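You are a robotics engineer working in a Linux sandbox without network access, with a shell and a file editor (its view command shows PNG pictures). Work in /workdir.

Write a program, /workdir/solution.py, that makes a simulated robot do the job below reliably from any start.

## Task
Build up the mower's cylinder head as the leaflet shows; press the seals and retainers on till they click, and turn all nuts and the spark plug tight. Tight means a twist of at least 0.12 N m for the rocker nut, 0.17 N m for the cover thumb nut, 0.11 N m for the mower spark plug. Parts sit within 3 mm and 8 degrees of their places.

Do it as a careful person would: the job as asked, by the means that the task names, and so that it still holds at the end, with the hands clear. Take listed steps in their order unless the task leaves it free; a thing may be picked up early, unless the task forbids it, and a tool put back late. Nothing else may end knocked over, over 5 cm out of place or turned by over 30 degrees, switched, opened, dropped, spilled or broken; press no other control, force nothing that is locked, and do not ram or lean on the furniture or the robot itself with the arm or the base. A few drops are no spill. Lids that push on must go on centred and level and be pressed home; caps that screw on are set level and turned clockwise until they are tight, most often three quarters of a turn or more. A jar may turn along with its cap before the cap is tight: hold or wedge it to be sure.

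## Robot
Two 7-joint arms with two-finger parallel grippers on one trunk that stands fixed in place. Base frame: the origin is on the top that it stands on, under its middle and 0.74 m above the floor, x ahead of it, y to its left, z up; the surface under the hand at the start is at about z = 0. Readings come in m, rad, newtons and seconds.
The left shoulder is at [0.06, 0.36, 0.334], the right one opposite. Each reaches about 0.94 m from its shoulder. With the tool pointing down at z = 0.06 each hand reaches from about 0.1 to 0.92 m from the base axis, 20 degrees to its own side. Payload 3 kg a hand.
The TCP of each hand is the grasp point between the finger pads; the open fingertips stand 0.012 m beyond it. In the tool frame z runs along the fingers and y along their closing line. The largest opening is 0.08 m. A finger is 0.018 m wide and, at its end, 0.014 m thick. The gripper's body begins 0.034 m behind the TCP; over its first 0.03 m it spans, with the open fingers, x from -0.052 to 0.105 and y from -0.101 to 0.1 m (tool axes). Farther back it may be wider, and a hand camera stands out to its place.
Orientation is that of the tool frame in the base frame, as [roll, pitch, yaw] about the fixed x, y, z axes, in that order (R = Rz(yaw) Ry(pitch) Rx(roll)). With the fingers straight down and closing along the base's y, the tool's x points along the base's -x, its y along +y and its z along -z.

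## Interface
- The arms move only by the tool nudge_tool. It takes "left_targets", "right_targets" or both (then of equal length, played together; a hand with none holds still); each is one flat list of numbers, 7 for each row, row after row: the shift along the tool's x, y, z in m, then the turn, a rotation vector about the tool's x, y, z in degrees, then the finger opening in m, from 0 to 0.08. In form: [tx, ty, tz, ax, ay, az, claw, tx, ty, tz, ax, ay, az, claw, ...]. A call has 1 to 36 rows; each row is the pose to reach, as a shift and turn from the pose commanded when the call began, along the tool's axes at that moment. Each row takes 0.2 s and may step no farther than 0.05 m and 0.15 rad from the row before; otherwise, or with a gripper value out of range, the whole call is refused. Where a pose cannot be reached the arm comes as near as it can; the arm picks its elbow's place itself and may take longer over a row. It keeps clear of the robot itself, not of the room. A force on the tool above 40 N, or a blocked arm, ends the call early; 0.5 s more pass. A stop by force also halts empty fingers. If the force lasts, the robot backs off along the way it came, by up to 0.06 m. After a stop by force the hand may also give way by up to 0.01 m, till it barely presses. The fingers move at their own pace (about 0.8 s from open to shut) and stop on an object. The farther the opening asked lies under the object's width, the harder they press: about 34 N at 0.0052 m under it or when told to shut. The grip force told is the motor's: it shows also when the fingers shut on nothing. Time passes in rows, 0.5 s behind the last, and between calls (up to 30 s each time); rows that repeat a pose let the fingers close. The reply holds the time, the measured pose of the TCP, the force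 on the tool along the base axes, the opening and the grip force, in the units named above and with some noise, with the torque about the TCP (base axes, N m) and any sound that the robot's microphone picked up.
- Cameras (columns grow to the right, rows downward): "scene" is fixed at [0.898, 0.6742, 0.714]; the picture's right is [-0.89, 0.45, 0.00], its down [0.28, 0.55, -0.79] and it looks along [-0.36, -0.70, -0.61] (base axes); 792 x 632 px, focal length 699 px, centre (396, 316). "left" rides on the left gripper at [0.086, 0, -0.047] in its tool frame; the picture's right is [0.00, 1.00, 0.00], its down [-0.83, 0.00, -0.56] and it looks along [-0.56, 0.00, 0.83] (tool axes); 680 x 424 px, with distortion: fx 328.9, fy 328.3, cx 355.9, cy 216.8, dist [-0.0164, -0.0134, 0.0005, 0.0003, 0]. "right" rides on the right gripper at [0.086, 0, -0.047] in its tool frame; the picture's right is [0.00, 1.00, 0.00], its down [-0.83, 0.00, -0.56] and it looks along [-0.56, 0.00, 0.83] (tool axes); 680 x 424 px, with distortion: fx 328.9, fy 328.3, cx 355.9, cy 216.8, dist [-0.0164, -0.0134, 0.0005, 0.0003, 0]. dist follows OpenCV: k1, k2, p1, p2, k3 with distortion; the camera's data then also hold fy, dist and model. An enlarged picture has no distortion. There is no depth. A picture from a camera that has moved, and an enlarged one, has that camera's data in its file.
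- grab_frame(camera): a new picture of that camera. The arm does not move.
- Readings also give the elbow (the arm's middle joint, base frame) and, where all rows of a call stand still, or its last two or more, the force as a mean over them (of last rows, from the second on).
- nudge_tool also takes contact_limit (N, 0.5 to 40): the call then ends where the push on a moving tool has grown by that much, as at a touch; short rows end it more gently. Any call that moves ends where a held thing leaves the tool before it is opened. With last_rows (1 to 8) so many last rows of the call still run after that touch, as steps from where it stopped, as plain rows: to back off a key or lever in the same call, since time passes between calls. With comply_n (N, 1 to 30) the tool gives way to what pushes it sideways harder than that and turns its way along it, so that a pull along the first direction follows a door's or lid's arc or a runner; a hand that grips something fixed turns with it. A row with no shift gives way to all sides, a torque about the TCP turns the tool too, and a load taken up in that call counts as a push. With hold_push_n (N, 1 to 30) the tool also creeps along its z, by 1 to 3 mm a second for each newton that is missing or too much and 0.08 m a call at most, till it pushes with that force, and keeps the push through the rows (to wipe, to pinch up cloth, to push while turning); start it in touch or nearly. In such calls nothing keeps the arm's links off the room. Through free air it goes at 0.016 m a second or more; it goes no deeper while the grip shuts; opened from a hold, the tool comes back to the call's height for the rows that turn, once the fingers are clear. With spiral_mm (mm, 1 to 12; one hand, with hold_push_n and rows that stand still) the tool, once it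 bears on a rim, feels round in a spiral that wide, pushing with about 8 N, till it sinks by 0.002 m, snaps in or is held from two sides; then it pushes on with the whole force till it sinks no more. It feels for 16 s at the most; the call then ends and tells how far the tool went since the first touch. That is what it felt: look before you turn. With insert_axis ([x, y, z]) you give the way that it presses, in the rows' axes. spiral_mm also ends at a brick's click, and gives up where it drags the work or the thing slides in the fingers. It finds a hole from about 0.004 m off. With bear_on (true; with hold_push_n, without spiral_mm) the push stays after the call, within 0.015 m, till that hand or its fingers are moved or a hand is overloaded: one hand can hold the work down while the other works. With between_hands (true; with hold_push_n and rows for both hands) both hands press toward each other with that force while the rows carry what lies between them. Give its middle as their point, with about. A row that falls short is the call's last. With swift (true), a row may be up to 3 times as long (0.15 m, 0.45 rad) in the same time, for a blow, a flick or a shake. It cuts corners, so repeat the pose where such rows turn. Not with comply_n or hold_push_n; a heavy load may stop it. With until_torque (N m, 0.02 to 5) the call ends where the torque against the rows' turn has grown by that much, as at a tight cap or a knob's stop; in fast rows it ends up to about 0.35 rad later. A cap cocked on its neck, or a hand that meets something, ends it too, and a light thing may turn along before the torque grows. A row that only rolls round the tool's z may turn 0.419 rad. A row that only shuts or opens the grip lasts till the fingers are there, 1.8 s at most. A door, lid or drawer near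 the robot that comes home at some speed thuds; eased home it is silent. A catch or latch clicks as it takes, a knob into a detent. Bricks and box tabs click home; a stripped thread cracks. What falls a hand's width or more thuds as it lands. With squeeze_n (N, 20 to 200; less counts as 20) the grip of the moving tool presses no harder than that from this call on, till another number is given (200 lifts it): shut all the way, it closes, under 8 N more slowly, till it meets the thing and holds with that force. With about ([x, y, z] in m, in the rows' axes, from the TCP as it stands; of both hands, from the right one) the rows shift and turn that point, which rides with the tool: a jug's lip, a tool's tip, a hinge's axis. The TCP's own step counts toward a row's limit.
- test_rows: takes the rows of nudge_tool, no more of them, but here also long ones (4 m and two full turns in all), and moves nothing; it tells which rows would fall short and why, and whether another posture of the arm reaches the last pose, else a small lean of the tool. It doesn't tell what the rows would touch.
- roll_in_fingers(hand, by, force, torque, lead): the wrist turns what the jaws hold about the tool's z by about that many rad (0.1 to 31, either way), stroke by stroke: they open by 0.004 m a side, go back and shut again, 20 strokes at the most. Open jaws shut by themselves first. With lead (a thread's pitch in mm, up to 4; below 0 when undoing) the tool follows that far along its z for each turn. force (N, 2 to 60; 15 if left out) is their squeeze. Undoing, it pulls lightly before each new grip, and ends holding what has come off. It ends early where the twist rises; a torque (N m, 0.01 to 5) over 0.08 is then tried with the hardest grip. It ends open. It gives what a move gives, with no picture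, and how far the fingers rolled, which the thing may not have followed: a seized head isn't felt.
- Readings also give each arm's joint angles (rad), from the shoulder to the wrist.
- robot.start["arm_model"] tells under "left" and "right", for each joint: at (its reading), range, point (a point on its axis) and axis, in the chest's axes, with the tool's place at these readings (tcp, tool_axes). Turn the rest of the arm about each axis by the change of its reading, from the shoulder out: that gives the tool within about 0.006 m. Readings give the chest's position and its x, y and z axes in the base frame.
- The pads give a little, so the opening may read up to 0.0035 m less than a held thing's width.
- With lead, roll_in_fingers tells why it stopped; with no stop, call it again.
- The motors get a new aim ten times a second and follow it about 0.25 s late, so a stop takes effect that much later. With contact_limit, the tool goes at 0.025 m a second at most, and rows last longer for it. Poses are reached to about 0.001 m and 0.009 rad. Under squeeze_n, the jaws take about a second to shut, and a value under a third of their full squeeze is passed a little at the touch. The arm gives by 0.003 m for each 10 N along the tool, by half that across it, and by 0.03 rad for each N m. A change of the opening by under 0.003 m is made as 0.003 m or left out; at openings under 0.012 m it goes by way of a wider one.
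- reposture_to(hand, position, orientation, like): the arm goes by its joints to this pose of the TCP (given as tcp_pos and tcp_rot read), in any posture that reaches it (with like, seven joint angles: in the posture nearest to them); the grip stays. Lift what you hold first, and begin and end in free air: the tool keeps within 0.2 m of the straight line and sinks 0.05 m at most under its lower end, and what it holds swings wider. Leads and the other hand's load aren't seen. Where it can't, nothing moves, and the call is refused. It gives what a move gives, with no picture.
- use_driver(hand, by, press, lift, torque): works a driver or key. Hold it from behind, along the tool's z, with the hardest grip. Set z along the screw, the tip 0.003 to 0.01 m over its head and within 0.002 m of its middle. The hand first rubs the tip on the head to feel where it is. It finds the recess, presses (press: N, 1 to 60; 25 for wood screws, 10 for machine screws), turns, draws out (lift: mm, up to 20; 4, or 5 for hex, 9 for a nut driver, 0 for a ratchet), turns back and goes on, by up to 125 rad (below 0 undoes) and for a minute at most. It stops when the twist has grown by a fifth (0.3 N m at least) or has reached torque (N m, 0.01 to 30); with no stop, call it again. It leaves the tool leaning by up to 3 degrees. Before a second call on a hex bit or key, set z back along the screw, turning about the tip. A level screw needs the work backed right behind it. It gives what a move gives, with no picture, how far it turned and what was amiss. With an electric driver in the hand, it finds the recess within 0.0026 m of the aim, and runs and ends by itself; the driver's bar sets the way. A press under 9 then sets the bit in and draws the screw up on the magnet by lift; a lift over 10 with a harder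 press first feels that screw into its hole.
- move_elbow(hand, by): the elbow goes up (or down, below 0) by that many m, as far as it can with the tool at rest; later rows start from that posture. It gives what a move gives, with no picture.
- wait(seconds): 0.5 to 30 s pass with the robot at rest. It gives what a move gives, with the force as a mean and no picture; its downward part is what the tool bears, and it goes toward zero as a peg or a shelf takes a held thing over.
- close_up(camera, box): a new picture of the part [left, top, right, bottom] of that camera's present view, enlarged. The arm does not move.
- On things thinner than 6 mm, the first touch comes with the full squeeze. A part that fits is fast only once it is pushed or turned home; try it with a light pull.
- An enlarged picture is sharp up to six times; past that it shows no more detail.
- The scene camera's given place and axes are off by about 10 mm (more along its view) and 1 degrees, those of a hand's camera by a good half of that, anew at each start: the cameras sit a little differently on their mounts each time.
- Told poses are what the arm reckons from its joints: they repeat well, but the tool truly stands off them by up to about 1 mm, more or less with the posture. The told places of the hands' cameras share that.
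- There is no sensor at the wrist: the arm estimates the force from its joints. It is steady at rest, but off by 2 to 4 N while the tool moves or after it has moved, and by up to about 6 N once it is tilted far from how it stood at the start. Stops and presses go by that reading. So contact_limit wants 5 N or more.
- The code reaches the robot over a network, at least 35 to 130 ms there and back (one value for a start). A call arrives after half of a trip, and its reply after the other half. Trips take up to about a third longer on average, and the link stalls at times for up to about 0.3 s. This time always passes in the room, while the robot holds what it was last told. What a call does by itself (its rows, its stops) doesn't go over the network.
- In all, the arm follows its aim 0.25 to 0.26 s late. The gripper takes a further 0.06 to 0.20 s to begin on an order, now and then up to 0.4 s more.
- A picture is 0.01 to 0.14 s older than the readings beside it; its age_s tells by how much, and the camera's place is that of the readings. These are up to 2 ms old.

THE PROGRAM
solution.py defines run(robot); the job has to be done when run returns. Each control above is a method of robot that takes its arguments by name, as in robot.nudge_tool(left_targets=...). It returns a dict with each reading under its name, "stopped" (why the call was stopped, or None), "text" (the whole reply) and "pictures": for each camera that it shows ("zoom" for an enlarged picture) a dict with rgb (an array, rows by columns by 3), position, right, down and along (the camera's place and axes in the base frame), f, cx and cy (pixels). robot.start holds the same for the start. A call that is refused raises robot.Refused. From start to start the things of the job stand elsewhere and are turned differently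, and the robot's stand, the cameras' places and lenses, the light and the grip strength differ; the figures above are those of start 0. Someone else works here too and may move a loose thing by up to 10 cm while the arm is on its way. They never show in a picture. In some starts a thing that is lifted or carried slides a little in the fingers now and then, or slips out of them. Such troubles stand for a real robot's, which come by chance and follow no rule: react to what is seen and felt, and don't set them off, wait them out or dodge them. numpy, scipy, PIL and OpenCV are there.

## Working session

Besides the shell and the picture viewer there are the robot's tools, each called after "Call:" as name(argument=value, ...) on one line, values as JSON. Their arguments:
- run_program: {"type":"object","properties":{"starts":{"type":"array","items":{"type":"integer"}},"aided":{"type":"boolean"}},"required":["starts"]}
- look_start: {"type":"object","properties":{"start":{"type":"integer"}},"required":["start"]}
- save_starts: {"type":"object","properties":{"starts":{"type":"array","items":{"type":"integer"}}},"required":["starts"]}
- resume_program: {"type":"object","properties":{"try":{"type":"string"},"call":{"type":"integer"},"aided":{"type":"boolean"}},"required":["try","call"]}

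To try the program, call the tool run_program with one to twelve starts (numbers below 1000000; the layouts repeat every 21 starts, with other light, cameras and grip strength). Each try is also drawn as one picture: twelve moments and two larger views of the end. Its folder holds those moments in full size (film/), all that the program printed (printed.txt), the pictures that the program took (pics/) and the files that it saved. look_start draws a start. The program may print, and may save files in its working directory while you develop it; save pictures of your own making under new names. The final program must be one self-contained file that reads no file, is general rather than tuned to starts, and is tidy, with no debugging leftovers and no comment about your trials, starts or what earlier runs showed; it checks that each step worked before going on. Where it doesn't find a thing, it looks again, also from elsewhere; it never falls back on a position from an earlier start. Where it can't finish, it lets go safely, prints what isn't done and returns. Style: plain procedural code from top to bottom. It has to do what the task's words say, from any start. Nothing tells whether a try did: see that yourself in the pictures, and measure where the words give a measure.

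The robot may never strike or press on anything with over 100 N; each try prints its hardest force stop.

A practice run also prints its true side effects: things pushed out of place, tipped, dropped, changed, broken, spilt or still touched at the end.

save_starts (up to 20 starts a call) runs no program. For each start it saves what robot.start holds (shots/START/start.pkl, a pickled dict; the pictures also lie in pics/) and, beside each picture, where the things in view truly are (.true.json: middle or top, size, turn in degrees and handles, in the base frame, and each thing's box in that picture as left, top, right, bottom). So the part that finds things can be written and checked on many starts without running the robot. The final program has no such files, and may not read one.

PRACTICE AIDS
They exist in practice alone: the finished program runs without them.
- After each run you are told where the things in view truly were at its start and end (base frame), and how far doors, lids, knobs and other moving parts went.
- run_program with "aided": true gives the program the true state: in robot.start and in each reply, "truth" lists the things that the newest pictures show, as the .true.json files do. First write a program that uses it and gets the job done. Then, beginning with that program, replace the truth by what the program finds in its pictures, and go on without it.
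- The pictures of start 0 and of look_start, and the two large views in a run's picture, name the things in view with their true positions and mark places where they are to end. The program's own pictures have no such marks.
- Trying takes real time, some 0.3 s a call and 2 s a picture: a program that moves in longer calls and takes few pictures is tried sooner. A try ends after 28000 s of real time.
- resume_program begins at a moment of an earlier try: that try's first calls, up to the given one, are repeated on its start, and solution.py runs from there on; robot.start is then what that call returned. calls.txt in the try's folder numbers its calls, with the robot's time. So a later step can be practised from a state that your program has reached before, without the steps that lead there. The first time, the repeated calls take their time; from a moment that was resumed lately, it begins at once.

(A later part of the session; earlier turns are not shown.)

View /workdir/pics/a.png

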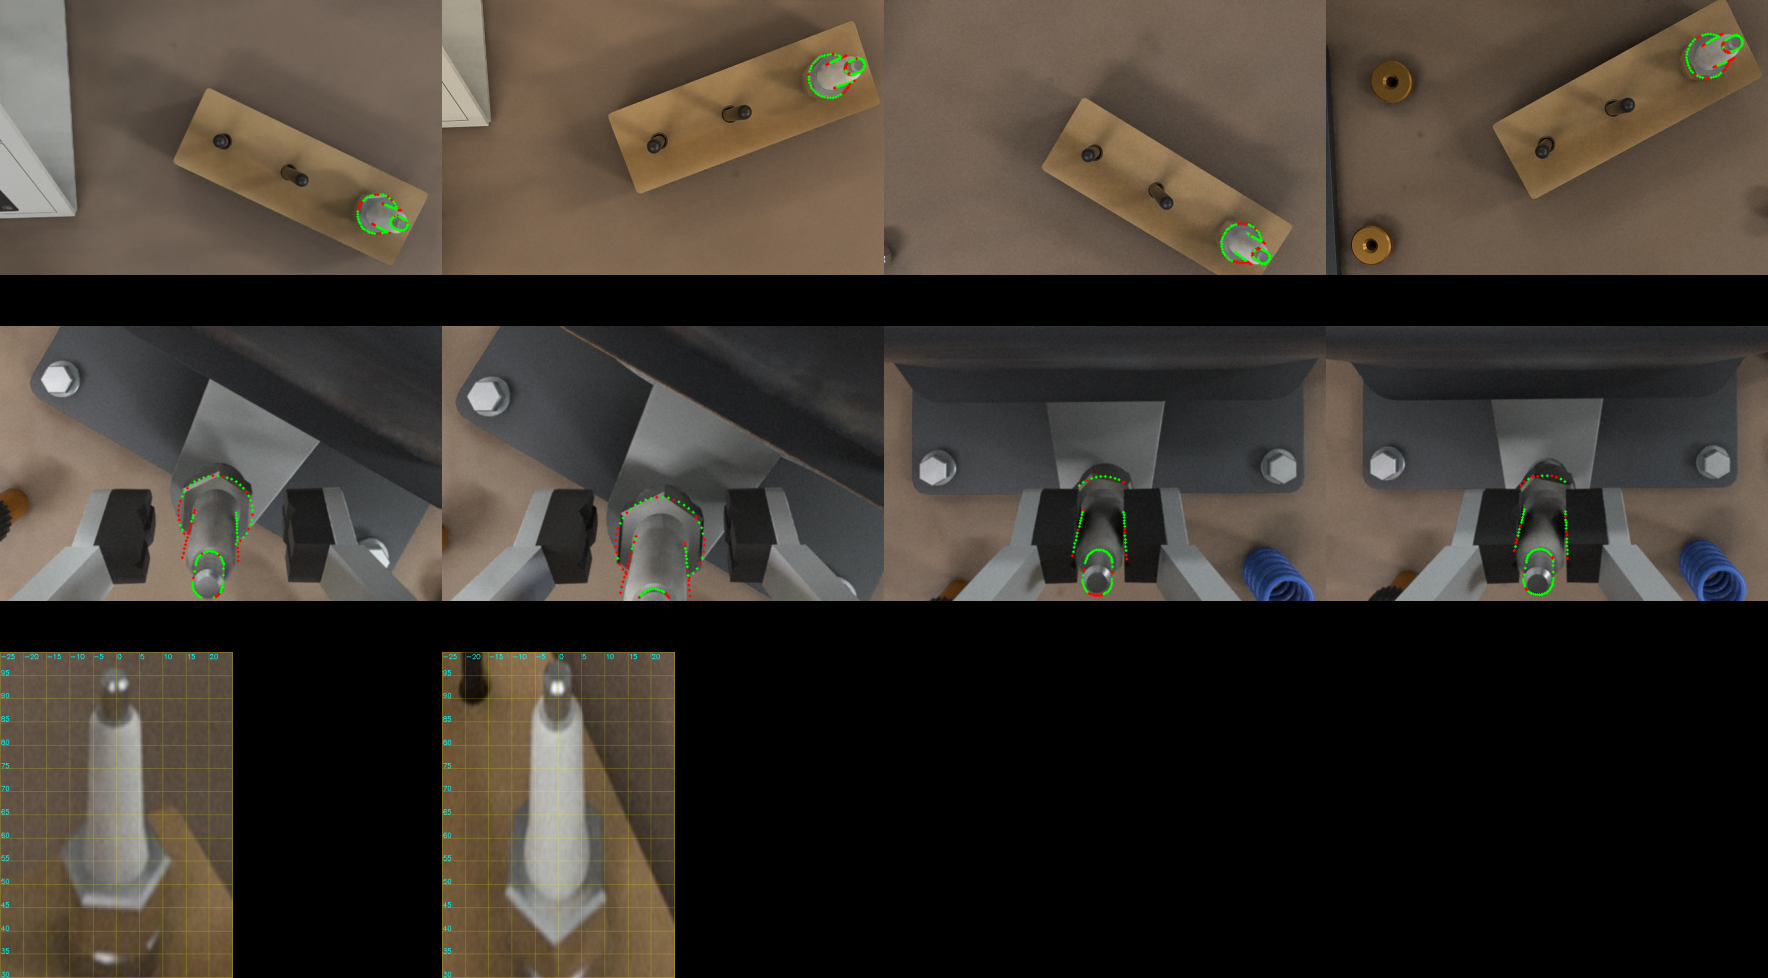

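```bash
cd /workdir; ls; ls runs | tail -8; wc -l src/*.py; cat src/a_geometry.py src/b_motion.py
```

```text
__pycache__
cal.pkl
cal0.py
cal1.py
cal2.py
cstat.py
dev.py
dims.py
geo.py
harness.py
mont.py
pics
pr.sh
prog.py
runs
shots
showlog.py
solution.py
src
start0
t1.py
t2.py
t3.py
vis.py
015_start5
016_start0
017_start0
018_start0
019_start2
019_start5
019_start7
019_start9
  221 src/a_geometry.py
  124 src/b_motion.py
  206 src/c_vision.py
  188 src/d_survey.py
  739 total
"""Builds up the mower's cylinder head as the leaflet shows.

Lengths are in mm and angles in degrees. A pose is a 4 x 4 matrix, in the base frame unless
named otherwise. Each thing is described once, as a stack of convex slabs; that gives its
outline for the cameras as well as the room that the gripper has to leave it.
"""
import cv2
import numpy as np
from numpy.linalg import inv, norm
from scipy.spatial.transform import Rotation

HANDS = ('left', 'right')
SIDE = {'left': 1, 'right': -1}
TIP = 12  # the fingertips stand this far beyond the TCP
DECK = 85  # height of the head's deck over the table

state = {}


class Trouble(Exception):
    """A step did not work."""


# ---------------------------------------------------------------- poses and shapes

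def pose(x=0, y=0, z=0, yaw=0, pitch=0, roll=0):
    frame = np.eye(4)
    frame[:3, :3] = Rotation.from_euler('xyz', [roll, pitch, yaw], degrees=True).as_matrix()
    frame[:3, 3] = x, y, z
    return frame


def tool(x=0, y=0, z=0, yaw=0, tilt=0, lean=0):
    """The tool pointing down. A positive tilt raises its camera, lean tips it along the jaws."""
    return pose(x, y, z, yaw, 180 + tilt, lean)


def small(step):
    """The pose of a shift and a rotation vector."""
    frame = np.eye(4)
    frame[:3, :3] = cv2.Rodrigues(np.radians(step[3:6]))[0]
    frame[:3, 3] = step[:3]
    return frame


def raised(frame, height):
    return pose(z=height) @ frame


def apply(frame, points):
    return np.asarray(points) @ frame[:3, :3].T + frame[:3, 3]


def place_of(frame):
    return frame[:3, 3]


def turn_of(frame):
    return Rotation.from_matrix(frame[:3, :3]).as_rotvec(degrees=True)


def yaw_of(frame):
    return np.degrees(np.arctan2(-frame[0, 1], frame[1, 1]))


def angle_between(one, other):
    """The angle between the z axes of two poses."""
    return np.degrees(np.arccos(np.clip(one[:3, 2] @ other[:3, 2], -1, 1)))


def wrap(angle):
    return (angle + 180) % 360 - 180


def box(x0, x1, y0, y1):
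    return [(x1, y0), (x1, y1), (x0, y1), (x0, y0)]


def contour(corners, radius):
    """Points and normals round the hull of discs at the corners, which run counter-clockwise."""
    corners = np.array(corners, float)
    along = np.roll(corners, -1, 0) - corners
    facing = np.arctan2(-along[:, 0], along[:, 1])
    points, angles = [], []
    for i, corner in enumerate(corners):
        sweep = (facing[i] - facing[i - 1]) % (2 * np.pi) or 2 * np.pi
        count = int(np.ceil(sweep / (0.131 if radius > 2 else 0.8)))
        length = int(np.ceil(norm(along[i]) / 4))
        angles += list(facing[i - 1] + sweep * (np.arange(count) + 0.5) / count)
        angles += [facing[i]] * length
        points += [corner] * count + [corner + along[i] * (k + 0.5) / length for k in range(length)]
    normals = np.stack([np.cos(angles), np.sin(angles)], 1)
    return np.array(points) + radius * normals, normals


def slab(corners, radius, bottom, top, edges='outline', bevel=0.0):
    """An upright convex prism. Of its edges the cameras use 'outline', 'top', 'sides' or 'none'."""
    points, normals = contour(corners, radius)
    straight = (norm(normals - np.roll(normals, 1, 0), axis=1) < 1e-9)
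    walls = np.unique(np.vstack([normals[straight], normals[::2]]).round(6), axis=0)
    planes = [(*wall, 0, -(np.array(corners) @ wall).max() - radius) for wall in walls]
    return dict(points=points, normals=normals, bottom=bottom, top=top, edges=edges, bevel=bevel,
                planes=np.array(planes + [(0, 0, 1, -top), (0, 0, -1, bottom)]))


def hole(corners, radius, top, far_radius=None, far_top=None):
    """A hole, which shows its upper rim on the near side and maybe a lower one on the far side."""
    points, normals = contour(corners, radius)
    return dict(points=points, normals=normals, top=top, edges='hole',
                far_points=points + normals * ((far_radius or radius) - radius),
                far_top=top if far_top is None else far_top)


def solids(shape):
    return [piece for piece in shape if piece['edges'] != 'hole']


AXIS = [(0, 0)]
HEXAGON = [(48, -46), (48, 46), (0, 80), (-48, 46), (-48, -46), (0, -80)]
ROCKER = [(-36, -3), (-30, -5.2), (0, -10), (25, -7.3), (29, -5.3), (31.3, -2), (31.3, 2), (29, 5.3),
          (25, 7.3), (0, 10), (-30, 5.2), (-36, 3)]
BOTH = (1, -1)

SHAPES = {
    'seal': [slab(AXIS, 7.2, 6.9, 12, bevel=0.3), slab(AXIS, 7.5, 0, 6.9, 'sides'), hole(AXIS, 3.2, 12)],
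    'spring': [slab(AXIS, 12.2, 0, 30, bevel=2.5), hole(AXIS, 9, 28)],
    'retainer': [slab(AXIS, 12.46, 3.8, 10.5, bevel=1), slab(AXIS, 8.5, 0, 3.8, 'none'),
                 hole(AXIS, 4.74, 10.5, 3.22, 9)],
    'plate': [slab(box(-13.8, 13.8, -29.8, 29.8), 8.1, 0, 2.7),
              slab(box(-14.5, 14.5, -2, 2), 0.8, 2.7, 18.5, 'top')]
    + [hole([(-12, 26 * s)], 6.1, 2.7, far_top=0.5) for s in BOTH]
    + [hole([(12, 26 * s)], 4.55, 2.7, far_top=0.5) for s in BOTH],
    'pushrod': [slab(AXIS, 3, 0, 94, bevel=1)],
    'rocker': [slab(ROCKER, 1, 5.9, 15.5), slab([(24, 0)], 6, 0, 19, 'none'), hole(AXIS, 3.35, 15.5)],
    'rocker nut': [slab(AXIS, 8.6, 0, 15, 'top'), hole(AXIS, 3.2, 15)],
    'gasket': [slab(HEXAGON, 12, 0, 4), hole(box(-47.8, 47.8, -45.8, 45.8), 0.1, 4, far_top=0)]
    + [hole([(0, 80 * s)], 3.65, 4) for s in BOTH],
    'cover': [slab(HEXAGON, 12, 0, 4), slab(box(-36.6, 36.6, -35.1, 35.1), 10.9, 4, 75, 'top', 3.5),
              slab(box(-42, 42, -40, 40), 11, 4, 30, 'none'), slab(AXIS, 11, 75, 91, 'none'),
              slab(AXIS, 12.6, 91, 97, 'top', 0.6)] + [hole([(0, 80 * s)], 3.7, 4) for s in BOTH],
    'thumb nut': [slab(AXIS, 11.3, 21, 32, bevel=1.5), slab(AXIS, 7.95, 0, 21)],
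    'plug': [slab(AXIS, 6.2, 30, 60, 'sides'), slab(AXIS, 3, 60, 68, bevel=1),
             slab(AXIS, 11, 20, 30, 'top'), slab(AXIS, 7, 0, 20, 'sides')],
    'rack': [slab(box(-23, 23, -70, 70), 1, 0, 40, 'top')],
    'board': [slab(box(-66, 66, -62, 62), 0.1, 0, 5, 'none')]
    + [slab(box(-66, 66, 52.5 * s - 4, 52.5 * s + 4), 0.1, 5, 16, 'none') for s in BOTH],
    'leaflet': [slab(box(-297, 0, -209, 209), 0.1, -130, 0, 'top')],
    'head': [slab(HEXAGON, 12, -10, 0, 'top'), slab(box(-46, 46, -48, 48), 12, -DECK, -10, 'none'),
             slab([(94, 0), (55, 6), (55, -6)], 17, -DECK, -24.6, 'none'), hole([(94, 0)], 7.7, -24.6),
             slab(box(-57, 106, -92, 92), 8, -DECK, -76, 'none')]
    + [slab([(u, 86 * s)], 10, -76, -68, 'none') for u in (-51, 100) for s in BOTH]
    + [piece for s in BOTH for piece in (
        slab([(-30, 26 * s)], 5.4, 3, 12, 'sides'), slab([(-30, 26 * s)], 3, 12, 44, 'sides'),
        slab([(0, 26 * s)], 5, 0, 44, 'sides'), slab([(0, 26 * s)], 3, 44, 61, 'none'),
        slab([(0, 80 * s)], 3, 0, 17, 'none'), hole([(24, 26 * s)], 3.7, 0))],
}


def fingers(opening):
    """Both fingers, in the tool frame."""
    steps = ((9, 15, -6, TIP), (10.5, 21, -20, -6), (10.5, 26, -34, -20))
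    return [slab(box(-width, width, *sorted((s * opening / 2, s * (opening / 2 + thick)))), 0.1, z0, z1)
            for s in BOTH for width, thick, z0, z1 in steps]


def skin(shape, spacing=4):
    """Points all over the walls and the upper faces of a shape's slabs."""
    found = []
    for piece in solids(shape):
        low, high = piece['points'].min(0), piece['points'].max(0)
        grid = np.mgrid[low[0]:high[0]:spacing, low[1]:high[1]:spacing].reshape(2, -1).T
        walls = piece['planes'][:-2]
        found.append(at_height(grid[(grid @ walls[:, :2].T + walls[:, 3]).max(1) < 0], piece['top']))
        count = int(np.ceil((piece['top'] - piece['bottom']) / 8)) + 1
        found += [at_height(piece['points'], z) for z in np.linspace(piece['bottom'], piece['top'], count)]
    return np.vstack(found)


def at_height(points, height):
    return np.column_stack([points, np.broadcast_to(height, len(points))])


PALM = skin([slab(box(-12, 12, -92, 92), 9, -110, -34), slab(box(-52, -20, -21, 21), 0.1, -80, -45),
             slab(box(68, 105, -22, 22), 0.1, -95, -44), slab(AXIS, 52, -210, -110)])


def hidden(points, eye, shape, frame):
    """Which of the points a shape hides from the eye."""
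    back = inv(frame)
    points, eye = apply(back, points), apply(back, eye)
    covered = np.zeros(len(points), bool)
    for piece in solids(shape):
        planes = piece['planes']
        here = points @ planes[:, :3].T + planes[:, 3] + 0.4
        there = planes[:, :3] @ eye + planes[:, 3] + 0.4
        crossing = here / np.where(np.abs(here - there) < 1e-9, 1e-9, here - there)
        enter = np.where(here > 0, np.where(there < here, crossing, 2), 0).max(1)
        leave = np.where((there > 0) & (there > here), crossing, 1).min(1)
        covered |= (enter < leave) & (enter < 1)
    return covered


def clearance(points, things):
    """How far the points stay from the things, with all that lies under an upright one counted in."""
    least = 30.0
    low, high = points.min(0) - 30, points.max(0) + 30
    for thing in things:
        frame = thing['pose']
        for piece in solids(SHAPES[thing['kind']]):
            rims = apply(frame, np.vstack([at_height(piece['points'], piece[z]) for z in ('top', 'bottom')]))
            near, far = rims.min(0), rims.max(0)
            if (far < low).any() or (near > high).any():
                continue
            close = points[(points < far + least).all(1) & (points[:, :2] > near[:2] - least).all(1)]
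            if len(close):
                planes = piece['planes'][:-1] if frame[2, 2] > 0.9 else piece['planes']
                gaps = apply(inv(frame), close) @ planes[:, :3].T + planes[:, 3]
                least = max(0.0, min(least, gaps.max(1).min()))
    return least


# ---------------------------------------------------------------- moving the arms

def act(name, **arguments):
    reply = getattr(state['robot'], name)(**arguments)
    state.update({key: value for key, value in reply.items() if key.startswith(HANDS)})
    return reply


def tcp(hand):
    return pose(*np.multiply(state[hand + '_tcp_pos'], 1000), *np.degrees(state[hand + '_tcp_rot'])[::-1])


def width(hand):
    return state[hand + '_gripper_width'] * 1000


def play_rows(hand, rows, **options):
    """Runs rows of shift, turn and opening, as nudge_tool takes them but in mm."""
    state['opening'][hand] = rows[-1][6]
    scaled = np.array(rows, float) * [0.001, 0.001, 0.001, 1, 1, 1, 0.001]
    return act('nudge_tool', **{hand + '_targets': scaled.ravel().tolist()}, **options)


def play(hand, poses, openings=None, **options):
    back = inv(tcp(hand))
    openings = np.broadcast_to(state['opening'][hand] if openings is None else openings, len(poses))
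    return play_rows(hand, [[*place_of(back @ goal), *turn_of(back @ goal), opening]
                            for goal, opening in zip(poses, openings)], **options)


def jaws(hand, opening):
    return play_rows(hand, [[0, 0, 0, 0, 0, 0, opening]])


def line(start, goal, step=45, spin=0):
    """Poses from start to goal, turning by spin about the vertical and for the rest the short way."""
    rest = turn_of(inv(pose(yaw=spin) @ start) @ goal)
    shift = place_of(goal) - place_of(start)
    count = int(max(1, np.ceil(norm(shift) / step), np.ceil((abs(spin) + norm(rest)) / 8)))
    poses = []
    for share in np.arange(1, count + 1) / count:
        poses.append(pose(yaw=spin * share) @ start @ small([0, 0, 0, *(rest * share)]))
        poses[-1][:3, 3] = place_of(start) + shift * share
    return poses


def move(hand, goal, opening=None, step=45, **options):
    return play(hand, line(tcp(hand), goal, step), opening, **options)


def feel(hand, goal, limit=6):
    """Moves slowly to a pose; tells whether something was met on the way."""
    step = max(5, norm(place_of(goal) - place_of(tcp(hand))) / 34)
    return bool(move(hand, goal, step=step, contact_limit=limit)['stopped'])


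def settle(hand, goal, tolerance=0.3):
    for _ in range(3):
        if norm(place_of(tcp(hand)) - place_of(goal)) < tolerance and angle_between(tcp(hand), goal) < 0.4:
            return
        play(hand, line(tcp(hand), goal) + [goal])


def shoulder(hand):
    return np.array([60, 360 * SIDE[hand], 334])


def bearing(hand, frame):
    x, y, _ = place_of(frame) - shoulder(hand)
    return np.degrees(np.arctan2(y, x))


def wrist_roll(hand, frame):
    """How far the last joint stands from the middle of its range."""
    return wrap(yaw_of(frame) - bearing(hand, frame) + 45 * SIDE[hand])


def stretch(hand, frame):
    """How far the wrist is from the shoulder."""
    return norm(apply(frame, [0, 0, -207]) - shoulder(hand))


def reachable(hand, frame):
    return abs(wrist_roll(hand, frame)) < 145 and stretch(hand, frame) < 785


def travel(hand, goal, opening=None, height=230):
    """Goes up, across in front of the leaflet and down to a pose."""
    start = tcp(hand)
    way = [raised(start, max(0, height - start[2, 3])), raised(goal, max(0, height - goal[2, 3]))]
    if norm(place_of(goal)[:2] - place_of(start)[:2]) > 100 and min(way[0][2, 3], way[1][2, 3]) < 320:
        way[1:1] = [pose(x=410 - end[0, 3]) @ end for end in way if end[0, 3] < 400]
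    poses = []
    for index, end in enumerate(way + [goal]):
        begin = poses[-1] if poses else start
        spin = wrist_roll(hand, end) - wrist_roll(hand, begin) + bearing(hand, end) - bearing(hand, begin)
        if index == 0 or not np.allclose(begin, end):
            poses += line(begin, end, spin=spin)
    poses.append(goal)
    while poses:
        back = inv(tcp(hand))
        count = next((i for i, p in enumerate(poses) if i == 36 or norm(turn_of(back @ p)) > 165), len(poses))
        openings = [state['opening'][hand] if opening is None or p[2, 3] < height - 1 and norm(
            place_of(p)[:2] - place_of(start)[:2]) < 1 else opening for p in poses[:count]]
        if play(hand, poses[:count], openings)['stopped']:
            break
        poses = poses[count:]
    if norm(place_of(tcp(hand)) - place_of(goal)) > 5 or norm(turn_of(inv(tcp(hand)) @ goal)) > 3:
        raise Trouble('the %s arm did not get to its place' % hand)
    if opening is not None and opening != state['opening'][hand]:
        jaws(hand, opening)


def park(hand):
    rest = tool(450, 430 * SIDE[hand], 340)
    if norm(place_of(tcp(hand)) - place_of(rest)) > 20:
        travel(hand, rest, height=260)


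def use(hand):
    """Gives one hand the room by parking the other."""
    park('right' if hand == 'left' else 'left')
```

```bash
cd /workdir; cat src/c_vision.py src/d_survey.py
```

```text
# ---------------------------------------------------------------- pictures and outlines

def camera_pose(shot):
    frame = np.eye(4)
    frame[:3, :3] = Rotation.from_matrix(np.array([shot['right'], shot['down'], shot['along']]).T).as_matrix()
    frame[:3, 3] = np.multiply(shot['position'], 1000)
    return frame


def eye_of(shot):
    return shot['tool'] @ state['mount'][shot['hand']]


def project(shot, points, eye=None):
    seen = apply(inv(eye_of(shot) if eye is None else eye), points)
    x, y = seen[..., 0] / np.maximum(seen[..., 2], 1), seen[..., 1] / np.maximum(seen[..., 2], 1)
    k1, k2, p1, p2, k3 = shot.get('dist', np.zeros(5))
    r = np.minimum(x * x + y * y, 2)
    gain = 1 + r * (k1 + r * (k2 + r * k3))
    x, y = x * gain + 2 * p1 * x * y + p2 * (r + 2 * x * x), y * gain + p1 * (r + 2 * y * y) + 2 * p2 * x * y
    return np.stack([shot['f'] * x + shot['cx'], shot.get('fy', shot['f']) * y + shot['cy']], -1) - 0.5


def picture(hand, points=None):
    """A picture from a hand's camera, enlarged so that the points fill it if there are any."""
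    if points is None:
        shot = act('grab_frame', camera=hand)['pictures'][hand]
    else:
        lens = dict(state['lens'][hand], hand=hand, tool=tcp(hand))
        size = np.array(lens['rgb'].shape[1::-1], float)
        seen = np.clip(project(lens, points), 0, size)
        half = size / 2 * np.clip(((seen.max(0) - seen.min(0)) / size).max(), 1 / 6, 1)
        middle = np.clip((seen.max(0) + seen.min(0)) / 2, half, size - half)
        corners = np.clip([middle - half, middle + half], 0, size)
        shot = act('close_up', camera=hand, box=corners.ravel().tolist())['pictures']['zoom']
    shot = dict(shot, hand=hand, opening=width(hand), tool=camera_pose(shot) @ inv(state['told mount'][hand]))
    shot['smooth'] = cv2.GaussianBlur(shot['rgb'].astype(np.float32), (0, 0), 1.0)
    return shot


def around(kind, frame, margin):
    """The corners of a box round a thing."""
    pieces = solids(SHAPES[kind])
    points = np.vstack([piece['points'] for piece in pieces])
    low = [*points.min(0), min(piece['bottom'] for piece in pieces)]
    high = [*points.max(0), max(piece['top'] for piece in pieces)]
    ends = zip(np.subtract(low, margin), np.add(high, margin))
    return apply(frame, np.stack(np.meshgrid(*ends), -1).reshape(-1, 3))


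def outline(shot, kind, frame, others=()):
    """The edges of a thing that a picture should show: points, directions and weights in its frame."""
    eye = place_of(eye_of(shot))
    local = apply(inv(frame), eye)
    found = []
    for piece in SHAPES[kind]:
        points, normals, edges = piece['points'], piece['normals'], piece['edges']
        facing = ((local[:2] - points) * normals).sum(1)
        near = facing > 0
        along = at_height(normals[:, ::-1] * [-1, 1], 0)
        length = norm(np.roll(points, 1, 0) - np.roll(points, -1, 0), axis=1) / 2
        above = local[2] > piece['top']
        if edges == 'hole':
            rim = np.where(near[:, None], at_height(points, piece['top']),
                           at_height(piece['far_points'], piece['far_top']))
            found.append((rim, along, 2 * length * above, at_height(points, piece['top'])))
            continue
        top, bottom = piece['top'] - piece['bevel'], piece['bottom']
        if edges in ('outline', 'top'):
            shown = (near != above) | (above and edges == 'top' and not piece['bevel'])
            found.append((at_height(points, top), along, length * shown, at_height(points, piece['top'])))
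        if edges == 'outline':
            rim = at_height(points, bottom)
            found.append((rim, along, length * (near != (local[2] < bottom)), rim))
        if edges in ('outline', 'sides') and top - bottom > 4:
            count = int((top - bottom) // 2)
            for i in np.flatnonzero(near != np.roll(near, 1)):
                graze = points[i if abs(facing[i]) < abs(facing[i - 1]) else i - 1]
                wall = at_height(np.tile(graze, (count, 1)), np.linspace(bottom + 1, top - 1, count))
                slant = norm(local[:2] - graze) / norm(local - wall[0])
                found.append((wall, np.tile([0, 0, 1], (count, 1)), np.full(count, 2 * slant), wall))
    points, along, weights, tests = (np.concatenate(column) for column in zip(*found))
    keep = weights > 0
    points, along, weights, tests = points[keep], along[keep], weights[keep], apply(frame, tests[keep])
    pixels = project(shot, apply(frame, points))
    keep = (pixels > 4).all(1) & (pixels < np.array(shot['rgb'].shape[1::-1]) - 5).all(1)
    blockers = [(SHAPES[kind], frame), (fingers(shot['opening']), shot['tool'])]
    for shape, where in blockers + [(SHAPES[thing['kind']], thing['pose']) for thing in others]:
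        keep[keep] = ~hidden(tests[keep], eye, shape, where)
    return points[keep], along[keep], weights[keep]


def drawn(shot, frame, points, along):
    """Where outline points lie in a picture, and the normals of the outline there."""
    pixels = project(shot, apply(frame, points))
    tangent = project(shot, apply(frame, points + 0.1 * along)) - pixels
    return pixels, tangent[:, ::-1] * [1, -1] / (norm(tangent, axis=1, keepdims=True) + 1e-9)


def edge_field(shot):
    """For each pixel the doubled direction of its edge, as a complex number no longer than one."""
    if 'field' not in shot:
        slope = sum(cv2.Sobel(shot['smooth'], cv2.CV_32F, *axis) * unit for axis, unit in (((1, 0), 1), ((0, 1), 1j))) / 8
        power = (np.abs(slope) ** 2).sum(2)
        shot['grain'] = float(np.sqrt(np.median(power)))
        shot['field'] = ((slope ** 2).sum(2) / (power + np.sqrt(power) * 5 + (2 * shot['grain'] + 0.7) ** 2)).astype(np.complex64)
    return shot['field']


def slide(shot, pixels, normals, weights, span):
    """The shift in the picture at which an outline lies best on edges, and how well."""
    span = int(span)
    field = np.pad(edge_field(shot), span)
    score = np.zeros((2 * span + 1,) * 2, np.float32)
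    wanted = (normals[:, 0] - 1j * normals[:, 1]) ** 2 * weights / (weights.sum() + 1e-9)
    for (u, v), direction in zip(pixels.round().astype(int), wanted.astype(np.complex64)):
        score += (field[v:v + 2 * span + 1, u:u + 2 * span + 1] * direction).real
    score = cv2.GaussianBlur(score, (0, 0), 0.8)
    v, u = np.unravel_index(score.argmax(), score.shape)
    return np.array([u - span, v - span]), score[v, u]


def nearest_edges(shot, pixels, normals, reach):
    """The distance along each normal to the edge that suits best, and how far that can be trusted."""
    edge_field(shot)
    steps = np.arange(-reach - 2, reach + 2.01, 0.5)
    profile = 0
    for aside in (-1.5, 0, 1.5):
        spots = ((pixels + aside * normals[:, ::-1] * [-1, 1])[:, None] + steps[:, None] * normals[:, None])
        profile = profile + cv2.remap(shot['smooth'], spots.astype(np.float32), None, cv2.INTER_LINEAR,
                                      borderMode=cv2.BORDER_REPLICATE) / 3
    slope, steps = norm(profile[:, 4:] - profile[:, :-4], axis=2) / 2, steps[2:-2]
    peak = np.pad((slope[:, 1:-1] >= slope[:, :-2]) & (slope[:, 1:-1] > slope[:, 2:]), ((0, 0), (1, 1)))
    best = np.clip((slope * peak * np.exp(-0.5 * (steps / reach) ** 2)).argmax(1), 1, len(steps) - 2)
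    rows = np.arange(len(best))
    before, top, after = (slope[rows, best + k] for k in (-1, 0, 1))
    offsets = steps[best] + 0.25 * np.clip((before - after) / np.minimum(before - 2 * top + after, -1e-6), -1, 1)
    return offsets, np.clip(top / (shot['grain'] + 0.5) - 1, 0, 1) * peak[rows, best]


def pixel_scale(shot, frame):
    """Pixels for each mm at a pose."""
    return shot['f'] / max(apply(inv(eye_of(shot)), place_of(frame))[2], 30)


def fit(shots, kind, guess, spread, search=0, pivot=None, others=(), mount_spread=(0,) * 6):
    """Lays a thing's outline on the edges in the pictures. Gives its pose and the share that is matched.

    spread is the doubt about the guess along and about the axes of pivot, search the distance
    within which the outline is first looked for. With mount_spread the camera is fitted as well.
    """
    hand = shots[0]['hand']
    pivot = guess if pivot is None else pivot
    body, mount = inv(pivot) @ guess, state['mount'][hand]
    spread = np.array([*spread, *mount_spread], float)
    free = np.flatnonzero(spread)
    change = np.zeros(12)
    frame, match = guess, 0.0
    for round_number, reach in enumerate((8, 6, 4, 3, 2.5, 2.5)):
        slopes, misses, trusts, matched, total = [], [], [], 0, 0
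        for shot in shots:
            points, along, weights = outline(shot, kind, frame, others)
            if len(points) < 6:
                continue
            pixels, normals = drawn(shot, frame, points, along)
            shift = np.zeros(2)
            if search and round_number == 0:
                shift = slide(shot, pixels, normals, weights, min(search * pixel_scale(shot, frame), 110) + 2)[0]
            offsets, trust = nearest_edges(shot, pixels + shift, normals, reach)
            columns = []
            for index in free:
                probe = change + 0.01 * (np.arange(12) == index)
                moved = project(shot, apply(pivot @ small(probe) @ body, points), shot['tool'] @ mount @ small(probe[6:]))
                columns.append(((moved - pixels) * normals).sum(1) / 0.01 * spread[index])
            slopes.append(np.stack(columns, 1))
            misses.append(offsets + normals @ shift)
            trusts.append(trust * weights * 30 / weights.sum())
            aligned = (edge_field(shot)[tuple(pixels.round().astype(int)[:, ::-1].T)]
                       * (normals[:, 0] - 1j * normals[:, 1]) ** 2).real > 0.08
            matched += (weights * aligned * (trust > 0) * (np.abs(offsets) < 2)).sum()
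            total += weights.sum()
        if not slopes:
            return guess, 0.0
        slopes, misses, trusts = np.vstack(slopes), np.concatenate(misses), np.concatenate(trusts)
        step = np.zeros(len(free))
        widest = max(reach / 2, np.abs(misses).mean())
        for softness in np.geomspace(widest, max(0.7, reach / 6), 8):
            weighted = slopes.T * trusts / (1 + ((misses - slopes @ step) / softness) ** 2)
            step = np.linalg.solve(weighted @ slopes + np.eye(len(free)), weighted @ misses - change[free] / spread[free])
        change[free] += step * spread[free]
        frame, match = pivot @ small(change) @ body, matched / total
        state['mount'][hand] = mount @ small(change[6:])
    return frame, match


def best_yaw(shot, kind, frame, turns, search):
    """The pose among some turns about the vertical whose outline lies best on edges."""
    scores = []
    for turn in turns:
        turned = pose(*place_of(frame), turn) @ pose(*-place_of(frame)) @ frame
        points, along, weights = outline(shot, kind, turned)
        score = slide(shot, *drawn(shot, turned, points, along), weights, search * pixel_scale(shot, frame) + 2)[1]
        scores.append((score, turn, turned))
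    return max(scores, key=lambda entry: entry[:2])[2]


# ---------------------------------------------------------------- finding things

# How things look from above: colour, the height of their foot over the table, the turns to try.
LOOKS = {
    'head': ('grey', DECK, range(-40, 41, 5)),
    'cover': ('neutral', 0, range(-90, 90, 10)),
    'gasket': ('warm', 16, range(-90, 90, 10)),
    'rack': ('warm', 0, range(-90, 90, 10)),
    'plate': ('warm', 0, range(-90, 90, 15)),
    'rocker': ('red', 0, range(-180, 180, 15)),
    'spring': ('blue', 0, [0]),
    'retainer': ('warm', 0, [0]),
    'thumb nut': ('neutral', 0, [0]),
    'rocker nut': ('neutral', 0, [0]),
    'seal': ('green', 0, [0]),
}


def begin(robot):
    state.clear()
    state.update(robot.start, robot=robot, things=[], head={}, mount={})
    state['lens'] = {hand: robot.start['pictures'][hand] for hand in HANDS}
    state['opening'] = {hand: min(80, width(hand)) for hand in HANDS}
    state['told mount'] = {hand: inv(tcp(hand)) @ camera_pose(state['lens'][hand]) for hand in HANDS}
    state['mount'] = dict(state['told mount'])


def aim(hand, target, distance, yaw, tilt):
    """The tool pose from which the camera looks at a point."""
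    turned = tool(yaw=yaw, tilt=tilt)
    return pose(*(target - apply(turned @ state['mount'][hand], [0, 0, distance]))) @ turned


def look_down(hand, x, y, height, tilt=28):
    """Brings the camera over a spot, or as near to it as the arm reaches."""
    turned = tool(tilt=tilt)
    goal = pose(*([x, y, height] - place_of(turned @ state['mount'][hand]))) @ turned
    while stretch(hand, goal) > 745:
        inward = shoulder(hand)[:2] - place_of(goal)[:2]
        goal = pose(*(10 * inward / norm(inward))) @ goal
    travel(hand, goal, 80, height=min(230, goal[2, 3]))


def table_height(hand):
    return state['head'][hand][2, 3] - DECK if hand in state['head'] else 0.0


def tints(shot):
    """Red against green, green against blue and brightness of each pixel, less those of the table."""
    red, green, blue = np.moveaxis(np.log(shot['smooth'] + 4), 2, 0)
    tint = np.dstack([red - green, green - blue, (red + green + blue) / 3])
    spots = np.mgrid[330:680:6, -480:480:6, 0:1].reshape(3, -1).T
    pixels = project(shot, spots).round().astype(int)
    pixels = pixels[(pixels >= 0).all(1) & (pixels < tint.shape[1::-1]).all(1)]
    samples = tint[pixels[:, 1], pixels[:, 0]]
    return tint - np.median(samples, 0).astype(np.float32)


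def coloured(shot, colour):
    """How surely each pixel is of a colour, from 0 to 1."""
    if colour in shot:
        return shot[colour]
    tint = shot['tint'] = shot['tint'] if 'tint' in shot else tints(shot)
    hue, spread, least, most = {'blue': (-127, 30, 0.4, 9), 'green': (160, 30, 0.25, 9), 'red': (0, 25, 0.3, 9),
                                'warm': (78, 30, 0.15, 9)}.get(colour, (-135, 35, 0.09, 0.4))
    strength = np.hypot(tint[..., 0], tint[..., 1])
    sure = np.abs(wrap(np.degrees(np.arctan2(tint[..., 1], tint[..., 0])) - hue)) < spread
    if colour == 'grey':
        sure &= tint[..., 2] > -0.2
    shot[colour] = (sure * (strength < most) * np.clip(2 * strength / least - 1.5, 0, 1)).astype(np.float32)
    return shot[colour]


def stencil(kind, turn, cell):
    """A filter that answers to a thing's upper face in its colour with another colour round it."""
    points = apply(pose(yaw=turn), at_height(SHAPES[kind][0]['points'], 0))[:, :2] / cell
    half = int(np.abs(points).max() + 9 / cell) + 2
    face = np.zeros((2 * half + 1,) * 2, np.uint8)
    cv2.fillConvexPoly(face, ((points[:, ::-1] + half) * 16).round().astype(np.int32), 1, shift=4)
    away = cv2.distanceTransform(1 - face, cv2.DIST_L2, 3) * cell
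    band = (away > 2.5) & (away < 8)
    return (face / face.sum() - band / band.sum()).astype(np.float32)


def candidates(shot, kind, reach):
    """Poses under the camera at which a picture has a patch like the thing, the best first."""
    colour, foot, turns = LOOKS[kind]
    foot += table_height(shot['hand'])
    face = SHAPES[kind][0]
    size = np.abs(face['points']).max()
    cell = 1.0 if size < 20 else 2.0 if size < 50 else 3.0
    steps = np.arange(-reach - size, reach + size, cell)
    xs, ys = place_of(eye_of(shot))[:2, None] + steps
    height = foot + (face['top'] if face['top'] - face['bottom'] < 20 else 0.7 * face['top'])
    spots = np.stack(np.meshgrid(xs, ys, [height], indexing='ij'), -1)[:, :, 0]
    patch = cv2.remap(coloured(shot, colour), project(shot, spots).astype(np.float32), None, cv2.INTER_LINEAR)
    answers = np.array([cv2.filter2D(patch, -1, stencil(kind, turn, cell)) for turn in turns])
    score, found = answers.max(0), []
    while score.max() > 0.3 and len(found) < 12:
        i, j = np.unravel_index(score.argmax(), score.shape)
        if np.hypot(steps[i], steps[j]) < reach:
            found.append(pose(xs[i], ys[j], foot, turns[answers[:, i, j].argmax()]))
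        cv2.circle(score, (int(j), int(i)), int(1.2 * size / cell), 0, -1)
    return found


def silhouette(shot, pieces, frame):
    mask = np.zeros(shot['rgb'].shape[:2], np.uint8)
    for piece in pieces:
        rims = np.vstack([at_height(piece['points'], piece[z]) for z in ('top', 'bottom')])
        pixels = np.clip(project(shot, apply(frame, rims)), -2000, 2000)
        cv2.fillConvexPoly(mask, cv2.convexHull((pixels * 16).astype(np.int32)), 1, shift=4)
    return mask


def centre_on_colour(shot, kind, frame, search):
    """Shifts a thing to where its colour fills its outline best and stays out of the band round it."""
    scale = pixel_scale(shot, frame)
    body = silhouette(shot, SHAPES[kind][:1], frame)
    away = cv2.distanceTransform(1 - silhouette(shot, solids(SHAPES[kind]), frame), cv2.DIST_L2, 3) / scale
    band = (away > 1) & (away < 7)
    if not body.any() or not band.any():
        return frame, 0.0
    u, v, wide, high = cv2.boundingRect(band.astype(np.uint8) | body)
    kernel = (body / body.sum() - band / band.sum()).astype(np.float32)[v:v + high, u:u + wide]
    span = int(search * scale)
    patch = np.pad(coloured(shot, LOOKS[kind][0]), span)[v:v + high + 2 * span, u:u + wide + 2 * span]
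    _, likeness, _, best = cv2.minMaxLoc(cv2.matchTemplate(patch, kernel, cv2.TM_CCORR))
    pixels = project(shot, apply(frame, [0, 0, SHAPES[kind][0]['top']]) + np.eye(3) * [1, 1, 0])
    shift = np.linalg.solve((pixels[:2] - pixels[2]).T, np.subtract(best, span))
    return pose(*shift) @ frame, likeness


def in_view(shot, frame, things, itself=None):
    """Whether a picture has a free view of a small thing at a pose."""
    points = apply(frame, at_height(box(-9, 9, -9, 9), 14))
    pixels, eye = project(shot, points), place_of(eye_of(shot))
    blockers = [(fingers(shot['opening']), shot['tool'])] + [(SHAPES[t['kind']], t['pose']) for t in things if t is not itself]
    return ((pixels > 12).all() and (pixels < np.array(shot['rgb'].shape[1::-1]) - 12).all()
            and not any(hidden(points, eye, shape, where).sum() > 1 for shape, where in blockers))


def fixtures(hand):
    return [dict(kind='head', pose=state['head'][hand])] + state['fixed']


def room(thing, things):
    """How far the middle of a thing's foot is from other things."""
    return clearance(place_of(thing['pose'])[None] + [0, 0, 2], things)


def recognise(shot, kind, guess, others):
    """The thing that a picture from above shows near a guess, with a measure of how sure that is."""
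    turns = range(-12, 13, 4) if len(LOOKS[kind][2]) > 1 else [0]
    frame, likeness = max((centre_on_colour(shot, kind, guess @ pose(yaw=turn), 18) for turn in turns),
                          key=lambda entry: entry[1])
    frame, match = fit([shot], kind, frame, (1.5, 1.5, 0, 0, 0, 3 * (len(turns) > 1)), others=others)
    if 'trace' in state:
        state['trace'].append((kind, frame, likeness, match, shot))
    return dict(kind=kind, pose=frame, sure=likeness * match)


def scan(shots):
    """Renews the list of loose things wherever the pictures look down on the table."""
    fixed = fixtures(shots[0]['hand'])
    pool = []
    for thing in state['things']:
        views = [shot for shot in shots if in_view(shot, thing['pose'], fixed + state['things'], thing)]
        faces = [coloured(shot, LOOKS[thing['kind']][0])[silhouette(shot, SHAPES[thing['kind']][:1], thing['pose']) > 0]
                 for shot in views]
        if not views or max(face.mean() for face in faces) > 0.3:
            pool.append(dict(thing, sure=min(thing['sure'], 0.5)))
    things = []
    for kinds in (('cover', 'gasket', 'rack'), ('plate', 'rocker'), ROUND):
        known = fixed + things
        rivals = [thing for thing in pool if thing['kind'] in kinds]
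        for shot in shots:
            for kind in kinds:
                for guess in candidates(shot, kind, 0.62 * eye_of(shot)[2, 3]):
                    if guess[0, 3] < 720 and in_view(shot, guess, known):
                        rivals.append(recognise(shot, kind, guess, known))
        for thing in sorted(rivals, key=lambda rival: -rival['sure']):
            if thing['sure'] > 0.33 and room(thing, fixed + things) > 5:
                things.append(thing)
    state['things'] = things


ROUND = ('spring', 'retainer', 'thumb nut', 'rocker nut', 'seal')
```

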